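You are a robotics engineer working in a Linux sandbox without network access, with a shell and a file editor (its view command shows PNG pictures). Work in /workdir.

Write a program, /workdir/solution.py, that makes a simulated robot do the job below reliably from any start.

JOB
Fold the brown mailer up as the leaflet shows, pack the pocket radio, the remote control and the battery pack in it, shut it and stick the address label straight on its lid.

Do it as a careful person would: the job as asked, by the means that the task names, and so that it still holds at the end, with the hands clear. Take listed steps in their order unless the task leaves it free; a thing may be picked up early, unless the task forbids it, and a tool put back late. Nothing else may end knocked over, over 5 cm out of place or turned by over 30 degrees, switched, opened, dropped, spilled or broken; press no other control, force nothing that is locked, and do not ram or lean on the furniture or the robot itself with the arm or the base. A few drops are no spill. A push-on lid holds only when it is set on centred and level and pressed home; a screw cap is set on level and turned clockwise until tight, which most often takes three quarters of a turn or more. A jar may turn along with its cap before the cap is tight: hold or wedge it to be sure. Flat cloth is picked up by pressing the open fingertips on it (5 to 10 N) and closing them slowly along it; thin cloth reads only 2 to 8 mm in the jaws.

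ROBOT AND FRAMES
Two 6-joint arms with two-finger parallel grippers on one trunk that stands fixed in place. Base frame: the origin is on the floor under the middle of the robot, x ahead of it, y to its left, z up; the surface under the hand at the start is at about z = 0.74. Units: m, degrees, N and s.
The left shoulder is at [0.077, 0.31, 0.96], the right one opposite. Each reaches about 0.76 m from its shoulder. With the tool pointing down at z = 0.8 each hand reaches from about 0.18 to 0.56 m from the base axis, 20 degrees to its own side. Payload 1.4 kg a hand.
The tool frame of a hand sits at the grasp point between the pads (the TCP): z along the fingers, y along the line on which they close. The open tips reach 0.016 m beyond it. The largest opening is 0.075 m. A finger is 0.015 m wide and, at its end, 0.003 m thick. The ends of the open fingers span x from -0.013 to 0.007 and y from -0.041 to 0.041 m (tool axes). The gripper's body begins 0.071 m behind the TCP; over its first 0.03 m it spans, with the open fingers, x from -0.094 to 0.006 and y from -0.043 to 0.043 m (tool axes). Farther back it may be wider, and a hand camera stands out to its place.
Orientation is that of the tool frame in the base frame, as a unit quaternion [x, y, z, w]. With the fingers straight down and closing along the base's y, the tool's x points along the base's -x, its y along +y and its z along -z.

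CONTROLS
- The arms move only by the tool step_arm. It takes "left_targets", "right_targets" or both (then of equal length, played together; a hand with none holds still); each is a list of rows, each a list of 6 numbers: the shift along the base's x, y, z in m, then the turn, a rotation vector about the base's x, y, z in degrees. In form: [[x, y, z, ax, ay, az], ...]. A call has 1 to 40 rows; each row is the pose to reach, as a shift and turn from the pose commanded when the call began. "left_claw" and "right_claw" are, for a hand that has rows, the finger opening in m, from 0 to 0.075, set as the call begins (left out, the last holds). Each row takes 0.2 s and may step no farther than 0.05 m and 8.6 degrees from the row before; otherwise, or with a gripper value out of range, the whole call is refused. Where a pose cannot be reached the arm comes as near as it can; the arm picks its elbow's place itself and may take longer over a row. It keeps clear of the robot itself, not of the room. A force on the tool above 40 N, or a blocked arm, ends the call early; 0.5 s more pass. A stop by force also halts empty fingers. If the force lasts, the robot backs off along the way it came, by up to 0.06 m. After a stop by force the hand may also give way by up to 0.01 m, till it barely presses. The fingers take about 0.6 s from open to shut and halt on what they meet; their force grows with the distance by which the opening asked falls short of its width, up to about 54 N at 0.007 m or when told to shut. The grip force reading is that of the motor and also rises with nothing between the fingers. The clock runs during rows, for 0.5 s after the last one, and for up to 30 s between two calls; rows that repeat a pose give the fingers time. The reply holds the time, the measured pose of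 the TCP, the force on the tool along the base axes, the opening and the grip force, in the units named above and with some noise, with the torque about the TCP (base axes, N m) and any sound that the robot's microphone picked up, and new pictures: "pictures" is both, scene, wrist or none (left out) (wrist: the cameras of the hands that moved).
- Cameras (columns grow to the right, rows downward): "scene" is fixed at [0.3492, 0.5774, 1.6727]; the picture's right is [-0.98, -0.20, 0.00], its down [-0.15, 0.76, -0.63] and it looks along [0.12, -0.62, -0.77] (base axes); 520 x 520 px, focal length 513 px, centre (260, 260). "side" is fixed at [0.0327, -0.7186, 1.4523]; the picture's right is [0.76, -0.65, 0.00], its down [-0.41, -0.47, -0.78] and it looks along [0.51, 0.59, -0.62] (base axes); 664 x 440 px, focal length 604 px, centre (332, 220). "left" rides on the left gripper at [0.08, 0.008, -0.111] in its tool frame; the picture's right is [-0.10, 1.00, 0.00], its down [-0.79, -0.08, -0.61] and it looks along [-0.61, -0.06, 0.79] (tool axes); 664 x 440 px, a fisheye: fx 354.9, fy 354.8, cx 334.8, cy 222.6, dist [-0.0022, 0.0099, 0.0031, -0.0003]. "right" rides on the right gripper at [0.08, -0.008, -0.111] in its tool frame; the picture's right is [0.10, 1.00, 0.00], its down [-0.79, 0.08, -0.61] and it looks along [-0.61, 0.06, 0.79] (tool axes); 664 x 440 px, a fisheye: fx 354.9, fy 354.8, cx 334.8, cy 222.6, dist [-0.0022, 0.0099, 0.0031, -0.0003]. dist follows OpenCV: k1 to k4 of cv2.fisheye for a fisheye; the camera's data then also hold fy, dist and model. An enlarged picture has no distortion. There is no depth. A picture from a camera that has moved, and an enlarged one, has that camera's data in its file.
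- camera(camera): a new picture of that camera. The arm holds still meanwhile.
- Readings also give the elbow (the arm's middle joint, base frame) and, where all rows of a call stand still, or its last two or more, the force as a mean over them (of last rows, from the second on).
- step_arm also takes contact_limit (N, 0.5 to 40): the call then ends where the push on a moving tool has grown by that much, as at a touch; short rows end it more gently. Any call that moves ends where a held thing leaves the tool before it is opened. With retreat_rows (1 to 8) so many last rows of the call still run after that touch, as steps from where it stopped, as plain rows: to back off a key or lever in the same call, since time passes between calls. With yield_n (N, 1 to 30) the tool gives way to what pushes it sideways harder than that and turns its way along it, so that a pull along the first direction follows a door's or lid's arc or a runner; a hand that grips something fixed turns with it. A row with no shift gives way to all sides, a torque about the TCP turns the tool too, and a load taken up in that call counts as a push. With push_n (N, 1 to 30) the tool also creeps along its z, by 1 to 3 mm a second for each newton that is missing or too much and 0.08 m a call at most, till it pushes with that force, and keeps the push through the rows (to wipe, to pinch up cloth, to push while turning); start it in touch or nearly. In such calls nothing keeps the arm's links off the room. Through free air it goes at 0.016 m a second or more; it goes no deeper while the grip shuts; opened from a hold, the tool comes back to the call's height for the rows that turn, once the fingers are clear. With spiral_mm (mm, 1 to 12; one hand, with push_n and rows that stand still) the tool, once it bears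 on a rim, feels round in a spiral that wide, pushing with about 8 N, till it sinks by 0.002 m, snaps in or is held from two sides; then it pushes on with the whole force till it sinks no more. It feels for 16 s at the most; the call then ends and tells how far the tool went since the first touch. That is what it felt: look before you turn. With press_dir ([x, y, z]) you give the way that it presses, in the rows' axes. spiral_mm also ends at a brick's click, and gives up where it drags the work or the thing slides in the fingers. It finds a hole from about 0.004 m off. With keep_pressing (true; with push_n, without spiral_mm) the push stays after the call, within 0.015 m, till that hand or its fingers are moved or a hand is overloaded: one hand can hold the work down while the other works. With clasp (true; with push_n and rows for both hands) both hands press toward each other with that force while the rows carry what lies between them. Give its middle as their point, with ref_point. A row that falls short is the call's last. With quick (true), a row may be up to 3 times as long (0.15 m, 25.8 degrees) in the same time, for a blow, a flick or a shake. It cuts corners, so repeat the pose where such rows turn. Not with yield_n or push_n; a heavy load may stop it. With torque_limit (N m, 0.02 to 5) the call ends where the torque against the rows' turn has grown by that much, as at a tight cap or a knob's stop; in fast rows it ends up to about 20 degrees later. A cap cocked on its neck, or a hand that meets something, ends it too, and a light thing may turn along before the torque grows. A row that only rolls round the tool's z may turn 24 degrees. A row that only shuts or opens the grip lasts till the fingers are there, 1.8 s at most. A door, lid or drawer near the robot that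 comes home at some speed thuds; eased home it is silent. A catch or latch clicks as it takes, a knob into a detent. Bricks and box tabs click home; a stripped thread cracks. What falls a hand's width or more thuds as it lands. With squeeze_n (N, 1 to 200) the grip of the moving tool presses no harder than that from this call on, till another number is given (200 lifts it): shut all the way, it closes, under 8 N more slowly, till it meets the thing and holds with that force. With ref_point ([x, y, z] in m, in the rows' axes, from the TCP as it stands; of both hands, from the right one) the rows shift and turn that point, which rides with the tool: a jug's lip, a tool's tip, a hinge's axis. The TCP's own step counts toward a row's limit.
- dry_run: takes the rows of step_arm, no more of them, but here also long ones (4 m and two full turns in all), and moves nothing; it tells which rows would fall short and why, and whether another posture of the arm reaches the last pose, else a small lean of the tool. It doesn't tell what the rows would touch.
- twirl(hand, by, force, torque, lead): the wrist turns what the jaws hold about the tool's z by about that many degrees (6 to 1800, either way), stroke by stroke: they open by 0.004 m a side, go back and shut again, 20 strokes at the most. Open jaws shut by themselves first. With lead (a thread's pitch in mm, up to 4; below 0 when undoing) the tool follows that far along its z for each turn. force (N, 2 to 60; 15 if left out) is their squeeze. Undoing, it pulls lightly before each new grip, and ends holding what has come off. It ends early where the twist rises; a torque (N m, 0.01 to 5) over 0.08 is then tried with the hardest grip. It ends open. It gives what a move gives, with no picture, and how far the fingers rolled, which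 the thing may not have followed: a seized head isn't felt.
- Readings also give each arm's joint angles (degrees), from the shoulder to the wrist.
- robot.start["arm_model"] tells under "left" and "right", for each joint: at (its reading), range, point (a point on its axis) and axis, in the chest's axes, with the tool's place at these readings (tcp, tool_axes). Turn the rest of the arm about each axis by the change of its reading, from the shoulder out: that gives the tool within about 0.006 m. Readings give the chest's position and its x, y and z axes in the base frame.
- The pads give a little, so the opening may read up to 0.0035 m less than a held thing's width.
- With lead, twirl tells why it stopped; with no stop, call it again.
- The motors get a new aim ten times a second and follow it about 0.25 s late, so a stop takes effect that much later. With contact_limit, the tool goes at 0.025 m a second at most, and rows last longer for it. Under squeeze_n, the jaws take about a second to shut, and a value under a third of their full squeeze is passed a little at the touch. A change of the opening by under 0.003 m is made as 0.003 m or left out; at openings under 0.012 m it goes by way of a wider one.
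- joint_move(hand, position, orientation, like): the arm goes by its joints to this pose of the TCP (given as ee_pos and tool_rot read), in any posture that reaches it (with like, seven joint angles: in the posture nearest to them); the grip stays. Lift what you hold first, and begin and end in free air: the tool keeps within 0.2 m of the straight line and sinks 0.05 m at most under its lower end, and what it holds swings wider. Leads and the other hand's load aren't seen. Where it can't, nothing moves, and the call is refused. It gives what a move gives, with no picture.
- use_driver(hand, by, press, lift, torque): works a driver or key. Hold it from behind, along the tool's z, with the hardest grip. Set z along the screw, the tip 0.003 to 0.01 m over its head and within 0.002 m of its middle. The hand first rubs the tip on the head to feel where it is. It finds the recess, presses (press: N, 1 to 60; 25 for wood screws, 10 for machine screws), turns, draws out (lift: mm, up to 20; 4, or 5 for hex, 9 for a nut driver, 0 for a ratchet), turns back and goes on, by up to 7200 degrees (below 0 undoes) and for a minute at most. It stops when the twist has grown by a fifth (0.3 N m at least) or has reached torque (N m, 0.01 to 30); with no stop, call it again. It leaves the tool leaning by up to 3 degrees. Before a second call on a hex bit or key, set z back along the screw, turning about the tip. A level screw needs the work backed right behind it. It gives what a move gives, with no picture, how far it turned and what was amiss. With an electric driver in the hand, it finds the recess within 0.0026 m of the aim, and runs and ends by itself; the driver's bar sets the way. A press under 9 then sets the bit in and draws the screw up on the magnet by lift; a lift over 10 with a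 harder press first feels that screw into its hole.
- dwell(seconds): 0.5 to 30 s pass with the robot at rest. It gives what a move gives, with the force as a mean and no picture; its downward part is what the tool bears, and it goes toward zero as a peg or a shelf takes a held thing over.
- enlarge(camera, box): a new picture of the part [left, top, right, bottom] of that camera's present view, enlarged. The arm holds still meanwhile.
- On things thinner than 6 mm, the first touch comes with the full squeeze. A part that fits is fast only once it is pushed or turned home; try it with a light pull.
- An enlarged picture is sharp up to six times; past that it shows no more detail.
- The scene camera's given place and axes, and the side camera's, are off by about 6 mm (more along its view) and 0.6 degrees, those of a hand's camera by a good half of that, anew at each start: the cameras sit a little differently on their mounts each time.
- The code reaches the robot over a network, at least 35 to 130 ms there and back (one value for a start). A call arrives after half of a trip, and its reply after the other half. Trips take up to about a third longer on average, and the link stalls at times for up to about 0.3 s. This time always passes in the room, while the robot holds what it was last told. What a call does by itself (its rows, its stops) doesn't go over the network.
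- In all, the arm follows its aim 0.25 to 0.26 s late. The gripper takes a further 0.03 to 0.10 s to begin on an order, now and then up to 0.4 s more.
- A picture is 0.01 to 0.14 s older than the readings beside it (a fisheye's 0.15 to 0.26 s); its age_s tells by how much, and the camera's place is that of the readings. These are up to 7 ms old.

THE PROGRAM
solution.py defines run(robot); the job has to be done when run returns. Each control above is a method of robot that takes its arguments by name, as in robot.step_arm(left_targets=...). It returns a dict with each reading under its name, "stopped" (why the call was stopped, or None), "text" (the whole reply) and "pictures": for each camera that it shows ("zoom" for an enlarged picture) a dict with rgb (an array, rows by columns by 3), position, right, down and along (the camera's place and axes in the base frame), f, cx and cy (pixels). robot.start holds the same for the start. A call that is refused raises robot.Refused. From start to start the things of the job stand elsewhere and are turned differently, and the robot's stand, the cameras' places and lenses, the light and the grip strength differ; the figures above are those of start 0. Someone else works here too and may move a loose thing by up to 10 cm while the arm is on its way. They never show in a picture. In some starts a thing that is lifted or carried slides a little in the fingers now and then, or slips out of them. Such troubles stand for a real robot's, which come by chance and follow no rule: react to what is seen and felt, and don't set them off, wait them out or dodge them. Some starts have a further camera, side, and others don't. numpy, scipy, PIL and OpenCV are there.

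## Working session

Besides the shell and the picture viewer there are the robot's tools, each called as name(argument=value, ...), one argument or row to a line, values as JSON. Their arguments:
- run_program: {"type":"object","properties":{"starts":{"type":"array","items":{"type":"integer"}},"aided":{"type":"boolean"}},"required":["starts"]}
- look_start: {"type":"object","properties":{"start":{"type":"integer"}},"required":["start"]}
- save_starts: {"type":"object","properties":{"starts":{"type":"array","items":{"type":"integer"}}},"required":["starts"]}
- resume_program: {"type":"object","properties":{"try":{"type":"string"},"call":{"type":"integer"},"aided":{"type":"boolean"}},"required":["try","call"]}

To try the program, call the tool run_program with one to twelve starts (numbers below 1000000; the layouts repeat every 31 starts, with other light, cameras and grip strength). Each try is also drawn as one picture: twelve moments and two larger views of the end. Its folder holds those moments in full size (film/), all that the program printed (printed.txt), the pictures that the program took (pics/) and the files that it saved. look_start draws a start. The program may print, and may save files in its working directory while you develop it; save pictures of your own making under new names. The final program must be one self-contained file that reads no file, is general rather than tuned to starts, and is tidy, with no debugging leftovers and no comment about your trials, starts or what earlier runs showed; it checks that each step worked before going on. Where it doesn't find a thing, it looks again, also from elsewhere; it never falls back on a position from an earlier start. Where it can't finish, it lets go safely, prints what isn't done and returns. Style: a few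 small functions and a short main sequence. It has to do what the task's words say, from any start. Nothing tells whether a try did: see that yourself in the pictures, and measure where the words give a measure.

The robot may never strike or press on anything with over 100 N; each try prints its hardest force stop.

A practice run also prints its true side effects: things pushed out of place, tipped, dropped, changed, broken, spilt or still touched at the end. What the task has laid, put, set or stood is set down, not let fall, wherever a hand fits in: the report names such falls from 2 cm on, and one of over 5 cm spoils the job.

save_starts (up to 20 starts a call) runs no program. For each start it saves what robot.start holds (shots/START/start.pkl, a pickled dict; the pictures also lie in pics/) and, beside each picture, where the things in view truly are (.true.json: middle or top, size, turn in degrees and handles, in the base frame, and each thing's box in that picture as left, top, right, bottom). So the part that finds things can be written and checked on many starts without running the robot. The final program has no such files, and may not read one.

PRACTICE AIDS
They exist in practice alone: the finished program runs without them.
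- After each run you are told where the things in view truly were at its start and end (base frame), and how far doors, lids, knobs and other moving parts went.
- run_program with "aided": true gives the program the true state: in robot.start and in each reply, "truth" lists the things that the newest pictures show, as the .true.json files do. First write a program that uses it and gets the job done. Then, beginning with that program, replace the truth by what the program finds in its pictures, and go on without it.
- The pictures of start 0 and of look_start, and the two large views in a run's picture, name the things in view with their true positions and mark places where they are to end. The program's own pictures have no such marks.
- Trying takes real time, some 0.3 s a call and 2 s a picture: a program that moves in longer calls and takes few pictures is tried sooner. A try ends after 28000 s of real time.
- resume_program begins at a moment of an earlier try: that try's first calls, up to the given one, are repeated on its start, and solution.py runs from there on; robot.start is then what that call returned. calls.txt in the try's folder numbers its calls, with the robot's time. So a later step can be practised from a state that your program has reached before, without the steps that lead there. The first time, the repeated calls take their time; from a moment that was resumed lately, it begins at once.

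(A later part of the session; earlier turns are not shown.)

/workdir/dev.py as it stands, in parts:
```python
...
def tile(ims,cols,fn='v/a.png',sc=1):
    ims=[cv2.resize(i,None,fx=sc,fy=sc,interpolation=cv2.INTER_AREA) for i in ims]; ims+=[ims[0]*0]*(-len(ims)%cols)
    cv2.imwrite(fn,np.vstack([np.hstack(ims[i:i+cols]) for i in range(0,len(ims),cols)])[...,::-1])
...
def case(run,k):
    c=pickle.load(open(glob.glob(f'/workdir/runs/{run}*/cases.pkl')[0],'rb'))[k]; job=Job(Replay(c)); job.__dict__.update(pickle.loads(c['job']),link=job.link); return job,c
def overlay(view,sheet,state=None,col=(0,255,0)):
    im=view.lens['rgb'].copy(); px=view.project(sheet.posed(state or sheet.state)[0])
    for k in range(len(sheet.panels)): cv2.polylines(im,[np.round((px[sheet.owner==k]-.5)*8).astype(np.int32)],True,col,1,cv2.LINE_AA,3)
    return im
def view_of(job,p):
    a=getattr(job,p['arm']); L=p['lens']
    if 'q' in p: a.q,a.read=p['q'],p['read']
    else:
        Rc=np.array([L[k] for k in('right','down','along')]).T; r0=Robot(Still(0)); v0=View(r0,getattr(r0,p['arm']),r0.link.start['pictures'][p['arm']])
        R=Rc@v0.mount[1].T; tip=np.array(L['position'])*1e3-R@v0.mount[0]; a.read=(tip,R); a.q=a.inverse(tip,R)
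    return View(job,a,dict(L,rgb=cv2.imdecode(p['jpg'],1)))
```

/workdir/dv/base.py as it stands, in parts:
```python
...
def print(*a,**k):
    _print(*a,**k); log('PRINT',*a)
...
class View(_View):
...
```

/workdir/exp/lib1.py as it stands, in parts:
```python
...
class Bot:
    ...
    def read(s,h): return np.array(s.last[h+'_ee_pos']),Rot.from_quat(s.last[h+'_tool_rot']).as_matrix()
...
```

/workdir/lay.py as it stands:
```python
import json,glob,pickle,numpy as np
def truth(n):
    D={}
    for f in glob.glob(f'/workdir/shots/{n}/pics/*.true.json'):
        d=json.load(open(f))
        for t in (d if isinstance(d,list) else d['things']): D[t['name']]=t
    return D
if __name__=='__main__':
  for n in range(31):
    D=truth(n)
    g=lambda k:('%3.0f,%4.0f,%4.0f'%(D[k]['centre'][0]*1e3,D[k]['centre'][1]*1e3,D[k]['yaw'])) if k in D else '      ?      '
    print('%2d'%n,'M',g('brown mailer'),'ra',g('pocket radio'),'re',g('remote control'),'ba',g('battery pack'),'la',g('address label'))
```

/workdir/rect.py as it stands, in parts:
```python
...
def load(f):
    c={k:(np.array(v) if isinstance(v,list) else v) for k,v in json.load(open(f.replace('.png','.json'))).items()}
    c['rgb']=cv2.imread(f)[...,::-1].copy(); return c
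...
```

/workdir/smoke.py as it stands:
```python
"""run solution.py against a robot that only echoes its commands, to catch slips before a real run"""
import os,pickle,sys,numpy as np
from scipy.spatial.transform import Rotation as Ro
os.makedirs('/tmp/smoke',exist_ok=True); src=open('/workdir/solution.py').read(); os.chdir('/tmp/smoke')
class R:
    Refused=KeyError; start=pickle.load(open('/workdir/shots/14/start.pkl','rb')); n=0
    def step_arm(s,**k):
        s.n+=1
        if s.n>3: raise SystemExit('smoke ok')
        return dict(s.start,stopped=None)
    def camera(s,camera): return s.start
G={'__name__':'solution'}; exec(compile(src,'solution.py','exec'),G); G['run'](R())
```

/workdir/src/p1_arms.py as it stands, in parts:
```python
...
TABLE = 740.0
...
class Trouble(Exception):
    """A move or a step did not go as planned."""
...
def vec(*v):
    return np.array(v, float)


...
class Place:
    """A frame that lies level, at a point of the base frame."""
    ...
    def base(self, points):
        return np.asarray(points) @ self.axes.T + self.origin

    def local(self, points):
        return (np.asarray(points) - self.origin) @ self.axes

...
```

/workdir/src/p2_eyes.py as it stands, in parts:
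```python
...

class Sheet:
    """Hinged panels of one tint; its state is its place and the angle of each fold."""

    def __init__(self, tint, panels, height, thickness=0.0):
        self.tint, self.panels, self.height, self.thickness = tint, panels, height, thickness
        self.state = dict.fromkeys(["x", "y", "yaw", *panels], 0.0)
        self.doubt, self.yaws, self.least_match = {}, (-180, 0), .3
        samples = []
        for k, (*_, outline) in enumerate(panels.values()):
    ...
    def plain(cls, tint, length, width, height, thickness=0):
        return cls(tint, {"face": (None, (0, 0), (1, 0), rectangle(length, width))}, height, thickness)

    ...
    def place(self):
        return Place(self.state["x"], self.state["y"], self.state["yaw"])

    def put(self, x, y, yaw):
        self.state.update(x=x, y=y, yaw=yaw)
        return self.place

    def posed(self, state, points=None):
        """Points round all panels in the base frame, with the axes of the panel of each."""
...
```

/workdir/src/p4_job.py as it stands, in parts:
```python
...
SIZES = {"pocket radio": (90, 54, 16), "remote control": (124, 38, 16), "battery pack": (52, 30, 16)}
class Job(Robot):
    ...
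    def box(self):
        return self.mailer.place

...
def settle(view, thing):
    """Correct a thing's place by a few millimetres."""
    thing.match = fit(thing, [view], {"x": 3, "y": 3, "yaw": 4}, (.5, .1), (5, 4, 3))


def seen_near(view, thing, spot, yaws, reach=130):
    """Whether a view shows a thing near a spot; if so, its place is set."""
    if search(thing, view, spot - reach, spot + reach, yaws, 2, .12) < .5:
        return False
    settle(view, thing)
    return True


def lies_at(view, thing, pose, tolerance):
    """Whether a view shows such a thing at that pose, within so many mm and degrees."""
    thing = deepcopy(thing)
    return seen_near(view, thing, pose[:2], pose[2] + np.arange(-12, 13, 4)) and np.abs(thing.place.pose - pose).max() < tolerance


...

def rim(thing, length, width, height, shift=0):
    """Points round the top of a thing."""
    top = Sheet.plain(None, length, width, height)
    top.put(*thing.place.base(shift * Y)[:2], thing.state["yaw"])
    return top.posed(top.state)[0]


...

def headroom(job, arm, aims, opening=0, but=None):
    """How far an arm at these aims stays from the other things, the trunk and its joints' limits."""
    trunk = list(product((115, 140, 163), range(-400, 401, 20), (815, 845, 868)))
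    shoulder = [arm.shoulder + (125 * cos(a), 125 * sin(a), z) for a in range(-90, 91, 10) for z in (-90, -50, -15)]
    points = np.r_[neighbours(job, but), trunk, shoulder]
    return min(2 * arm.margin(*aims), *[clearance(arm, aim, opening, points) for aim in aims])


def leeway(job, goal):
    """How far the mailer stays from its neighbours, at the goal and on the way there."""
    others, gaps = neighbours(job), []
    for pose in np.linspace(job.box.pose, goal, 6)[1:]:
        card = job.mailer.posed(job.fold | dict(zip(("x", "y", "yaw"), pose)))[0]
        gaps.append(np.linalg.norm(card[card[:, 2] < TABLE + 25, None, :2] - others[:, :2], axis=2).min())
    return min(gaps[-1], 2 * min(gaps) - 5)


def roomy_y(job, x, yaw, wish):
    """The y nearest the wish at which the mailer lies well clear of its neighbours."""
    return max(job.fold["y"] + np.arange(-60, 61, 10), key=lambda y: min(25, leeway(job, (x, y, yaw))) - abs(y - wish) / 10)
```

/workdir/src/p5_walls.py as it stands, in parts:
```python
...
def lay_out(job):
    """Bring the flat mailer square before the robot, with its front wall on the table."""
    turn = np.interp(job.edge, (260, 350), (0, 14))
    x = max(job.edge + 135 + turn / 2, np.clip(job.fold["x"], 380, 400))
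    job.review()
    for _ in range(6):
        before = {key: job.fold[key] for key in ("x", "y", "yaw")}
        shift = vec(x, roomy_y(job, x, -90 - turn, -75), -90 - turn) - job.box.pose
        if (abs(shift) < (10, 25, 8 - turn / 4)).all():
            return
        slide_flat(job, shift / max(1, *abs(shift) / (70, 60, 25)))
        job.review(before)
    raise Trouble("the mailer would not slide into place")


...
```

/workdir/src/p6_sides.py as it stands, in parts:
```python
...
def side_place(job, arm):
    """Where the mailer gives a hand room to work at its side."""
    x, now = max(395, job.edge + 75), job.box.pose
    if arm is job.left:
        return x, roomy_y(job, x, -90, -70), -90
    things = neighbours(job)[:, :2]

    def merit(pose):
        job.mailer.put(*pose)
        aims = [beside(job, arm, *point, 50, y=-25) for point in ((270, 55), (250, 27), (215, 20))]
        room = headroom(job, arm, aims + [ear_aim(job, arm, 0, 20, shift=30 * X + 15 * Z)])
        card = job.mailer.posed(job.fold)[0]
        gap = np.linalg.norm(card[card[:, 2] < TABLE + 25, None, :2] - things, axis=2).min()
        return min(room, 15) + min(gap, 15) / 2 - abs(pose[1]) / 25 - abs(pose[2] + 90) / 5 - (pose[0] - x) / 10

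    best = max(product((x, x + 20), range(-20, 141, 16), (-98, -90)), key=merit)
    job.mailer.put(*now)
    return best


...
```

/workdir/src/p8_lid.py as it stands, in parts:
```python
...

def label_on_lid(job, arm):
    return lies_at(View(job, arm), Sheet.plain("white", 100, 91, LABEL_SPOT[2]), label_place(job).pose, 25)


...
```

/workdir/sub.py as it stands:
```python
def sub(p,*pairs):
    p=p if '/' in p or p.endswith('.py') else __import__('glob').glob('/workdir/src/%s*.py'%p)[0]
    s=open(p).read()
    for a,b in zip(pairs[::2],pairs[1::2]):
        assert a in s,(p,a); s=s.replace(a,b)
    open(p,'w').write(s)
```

```bash
cd /workdir && cat > e.py <<'EOF'
from sub import sub
s=open('src/p4_job.py').read()
a=s.index('def rim('); b=s.index('def headroom')
s=s[:a]+'''def blocks(job):
    """The label feeder and the things that still lie on the table, each as its place and size."""
    feeder = Place(*job.label.place.base(27 * Y)[:2], job.label.state["yaw"])
    return {name: (thing.place, SIZES[name]) for name, thing in job.items.items()} | {"feeder": (feeder, (124, 146, 75))}


def neighbours(job, but=None):
    """Points round the tops of those blocks."""
    tops = [(Sheet.plain(None, *size), place) for name, (place, size) in blocks(job).items() if name != but]
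    return np.concatenate([np.zeros((1, 3))] + [top.posed(top.state | state_at(place.pose))[0] for top, place in tops])


'''+s[b:]
a=s.index('def leeway'); b=s.index('def roomy_y')
s=s[:a]+'''def leeway(job, start, goal):
    """How far the mailer stays from its neighbours at the goal and, less strictly, on its way there."""
    gaps = []
    for pose in np.linspace(start, goal, 6)[1:]:
        card = job.mailer.posed(job.fold | state_at(pose))[0]
        card = card[card[:, 2] < TABLE + 25]
        gaps.append(min((abs(place.local(card)) - np.divide(size, 2))[:, :2].max(1).min() for place, size in blocks(job).values()))
    return min(gaps[-1], min(gaps) + 10)


'''+s[b:]
s=s.replace('''    return max(job.fold["y"] + np.arange(-60, 61, 10), key=lambda y: min(25, leeway(job, (x, y, yaw))) - abs(y - wish) / 10)''',
'''    return max(job.fold["y"] + np.arange(-60, 61, 10),
               key=lambda y: min(22, leeway(job, job.box.pose, (x, y, yaw))) - abs(y - wish) / 10)''')
open('src/p4_job.py','w').write(s)
sub('p2','''class Sheet:''','''def state_at(pose):
    return dict(zip(("x", "y", "yaw"), map(float, pose)))


class Sheet:''')
sub('p5','''before = {key: job.fold[key] for key in ("x", "y", "yaw")}''','before = state_at(job.box.pose)')
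sub('p7','''before = {key: job.fold[key] for key in ("x", "y", "yaw")}''','before = state_at(job.box.pose)')
sub('p8','''job.fold | dict(zip(("x", "y", "yaw"), pose)))''','job.fold | state_at(pose))')
sub('p6','''    things = neighbours(job)[:, :2]

''','''
''','''        card = job.mailer.posed(job.fold)[0]
        gap = np.linalg.norm(card[card[:, 2] < TABLE + 25, None, :2] - things, axis=2).min()
        return min(room, 15) + min(gap, 15) / 2 -''','''        return min(room, 15) + min(leeway(job, now, pose), 15) / 2 -''')
EOF
python3 e.py; sed -n '/def plain/,/def posed/p' src/p2_eyes.py; ./b all; cat > t1.py <<'EOF'
from dev import *
job,c=case('135_start3',3)
for pose in (391,-15.4,-62.9),(393.08,-25.65,-67.96):
  job.mailer.put(*pose)
  print([(y, leeway(job,job.box.pose,(392,job.fold['y']+y,-90)).round()) for y in range(-60,61,20)],roomy_y(job,392,-90,-75))
job,c=case('135_start9',65)
v=view_of(job,c['seen'][0]); t=c['thing']; import copy
a=copy.deepcopy(t); print(seen_near(v,a,*c['args']),a.place.pose,t.place.pose,a.match)
import inspect; print(inspect.signature(overlay),inspect.signature(tile))
EOF
python3 t1.py
```

```text
    def plain(cls, tint, length, width, height, thickness=0):
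        return cls(tint, {"face": (None, (0, 0), (1, 0), rectangle(length, width))}, height, thickness)

    @property
    def place(self):
        return Place(self.state["x"], self.state["y"], self.state["yaw"])

    def put(self, x, y, yaw):
        self.state.update(x=x, y=y, yaw=yaw)
        return self.place

    def posed(self, state, points=None):
1994 solution.py
[(-60, np.float64(-19.0)), (-40, np.float64(-9.0)), (-20, np.float64(-5.0)), (0, np.float64(6.0)), (20, np.float64(7.0)), (40, np.float64(-6.0)), (60, np.float64(-18.0))] -15.4
[(-60, np.float64(-23.0)), (-40, np.float64(-18.0)), (-20, np.float64(-9.0)), (0, np.float64(-1.0)), (20, np.float64(5.0)), (40, np.float64(0.0)), (60, np.float64(-12.0))] 4.350000000000001
True [ 477.14 -531.31  -69.47] [ 473.83 -515.04  -70.53] 0.48214285714285715
(view, sheet, state=None, col=(0, 255, 0)) (ims, cols, fn='v/a.png', sc=1)
```

```bash
cd /workdir && cat > t1.py <<'EOF'
from dev import *
import copy
ims=[]
for r,k in (('135_start9',65),('132_start5',50)):
    job,c=case(r,k)
    v=view_of(job,c['seen'][0]); t=c['thing']
    a=copy.deepcopy(t); seen_near(v,a,*c['args'])
    ims+=[overlay(v,t),overlay(v,a)]
tile(ims,2,sc=.7)
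EOF
python3 t1.py; sed -n '/^def search/,$p' src/p2_eyes.py
```

```text
def search(sheet, view, low, high, yaws, cell, hidden):
    """Put a flat sheet where it best matches a map of its level; returns the correlation there.

    What the view doesn't show is taken to have the tint `hidden`.
    """
    xs, ys = (np.arange(a, b, cell) for a, b in zip(low, high))
    pixels = view.project(np.stack(np.meshgrid(xs, ys, [TABLE + sheet.height]), -1)[:, :, 0])
    plan = sample(view.clear * (view.tint(sheet.tint) - hidden), pixels)
    size = np.linalg.norm(sheet.points, axis=1).max()
    rim = max(9, size / 6) / cell
    half = int(size / cell + rim) + 2
    scores = []
    for yaw in yaws:
        pixels = sheet.posed(dict.fromkeys(sheet.state, 0) | {"yaw": yaw})[0][:, :2] / cell + half + .5
        mask = cv2.resize(sheet.draw(3 * pixels, (6 * half + 3,) * 2).astype(np.float32), None, None, 1 / 3, 1 / 3, cv2.INTER_AREA)
        window = cv2.dilate(np.ceil(mask), disc(rim))
        pattern = mask - window * mask.sum() / window.sum()
        match, mean, power = (cv2.filter2D(image, -1, kernel, borderType=cv2.BORDER_CONSTANT) for image, kernel in (
            (plan, pattern / np.sqrt((pattern ** 2).sum() * window.sum())), (plan, window / window.sum()),
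            (plan ** 2, window / window.sum())))
        scores.append((*cv2.minMaxLoc(match / np.sqrt(power - mean ** 2 + hidden ** 2))[1::2], yaw))
    score, (i, j), yaw = max(scores)
    sheet.put(xs[i], ys[j], yaw)
    return score
```

View /workdir/v/a.png

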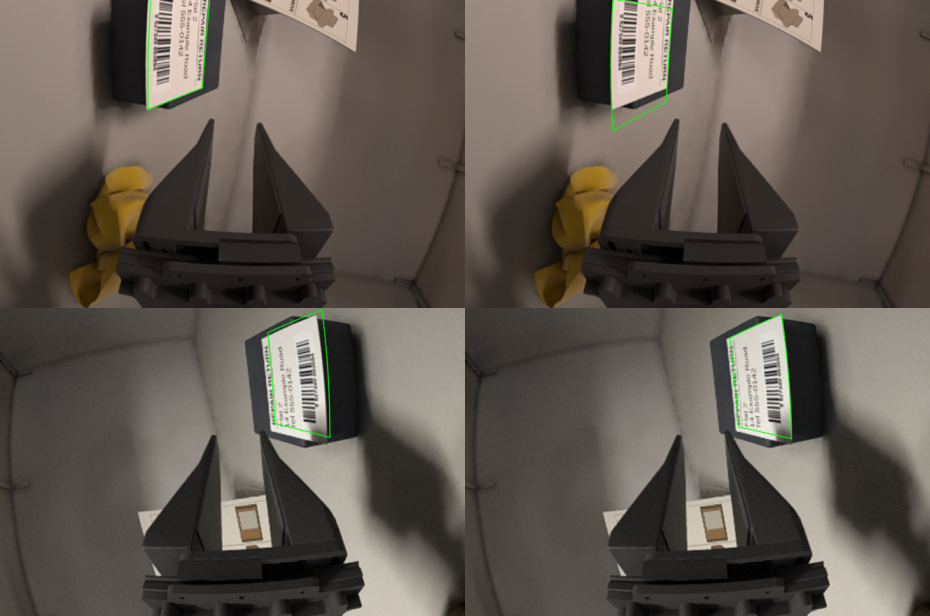

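```bash
cd /workdir && cat > t1.py <<'EOF'
from dev import *
import copy,pickle,glob
for d in sorted(glob.glob('runs/13[125]_*')):
    r=d[5:]
    try: C=pickle.load(open(d+'/cases.pkl','rb'))
    except Exception: continue
    out=[]
    for k,c in enumerate(C):
        if 'lies_at' in c['where'] and 'thing' in c:
            job,c=case(r,k); v=view_of(job,c['seen'][0]); t=copy.deepcopy(c['thing']); spot,yaws=c['args'][:2]
            p=vec(*spot,yaws[3]); t.put(*p); settle(v,t)
            kind='peel' if 'peel' in c['where'] else 'lid' if 'label_on' in c['where'] else 'pick'
            d_=Place(*p).local(t.place.origin)[:2].round().astype(int)
            out.append('%s %.2f%s'%(kind[:2],t.match,d_ if kind=='peel' else ''))
    print(r[1:],*out[:11],sep='|')
EOF
python3 t1.py
```

```text
31_start1|pi 0.46|pi 0.72|pi 0.41
31_start4|pi 0.47|pi 0.63|pi 0.47
31_start5
31_start6
31_start7|pi 0.46|pi 0.65|pi 0.40|li 0.00|pe 0.98[-1 -4]|li 0.93|li 0.74
31_start8
32_start1|pi 0.55|pi 0.47|pi 0.80|pi 0.47|li 0.00|pe 0.73[ 0 -3]|li 0.98|li 0.98
32_start3
32_start4
32_start5|pi 0.49|pi 0.66|pi 0.38|li 0.00|pe 0.50[-3  4]|li 0.00|pe 0.48[-3  7]|li 0.00|pe 0.52[-4  6]|li 0.95|li 0.94
32_start6
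32_start8|pi 0.41|pi 0.68|pi 0.41|li 0.00|pe 0.92[ 0 -3]|li 0.85|li 0.94
35_start0|pi 0.35|pi 0.71|pi 0.00|pi 0.43|li 0.00|pe 0.87[-1 -8]|li 0.88|li 0.91
35_start11|pi 0.47|pi 0.44|pi 0.58|pi 0.43|li 0.00|pe 0.90[-1 -2]|li 0.74|li 0.89
35_start12|pi 0.42|pi 0.72|pi 0.41|li 0.00|pe 0.89[ 0 -3]|li 0.79|li 0.89
35_start2|pi 0.47|pi 0.63|pi 0.43|li 0.00|pe 0.52[ 0 -3]|li 0.95|li 0.94
35_start3
35_start4|pi 0.47|pi 0.53|pi 0.41|li 0.00|pe 0.89[-3 -2]|li 0.84|li 1.00
35_start6|pi 0.39|pi 0.66|pi 0.41|li 0.00|pe 0.95[0 0]|li 0.88|li 0.97
35_start9|pi 0.47|pi 0.73|pi 0.45|li 0.00|pe 1.00[ 1 -1]|li 0.00|pe 1.00[ 0 -2]|li 0.00|pe 1.00[-1 -1]|li 0.00|pe 1.00[ 0 -2]
```

```bash
cd /workdir && cat > e.py <<'EOF'
from sub import sub
sub('p4','''    thing = deepcopy(thing)
    return seen_near(view, thing, pose[:2], pose[2] + np.arange(-12, 13, 4)) and np.abs(thing.place.pose - pose).max() < tolerance''',
'''    thing = deepcopy(thing)
    thing.put(*pose)
    settle(view, thing)
    seen = thing.match > .33 or seen_near(view, thing, pose[:2], pose[2] + np.arange(-12, 13, 4))
    return seen and np.abs(thing.place.pose - pose).max() < tolerance''')
sub('p8','''    if not lies_at(View(job, arm), job.label, job.label.place.pose, 12):
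        raise Trouble("the label is not where it was")
''','''    view, before = View(job, arm), job.label.place.pose
    if not lies_at(view, job.label, before, 14):
        raise Trouble("the label is not where it was")
    settle(view, job.label)
    job.label.put(*(before + job.label.place.pose) / 2)
''','-33 - back','-31.5 - back')
EOF
python3 e.py; ./b all && python3 smoke.py | tail -1
```

```text
2000 solution.py
smoke ok
```

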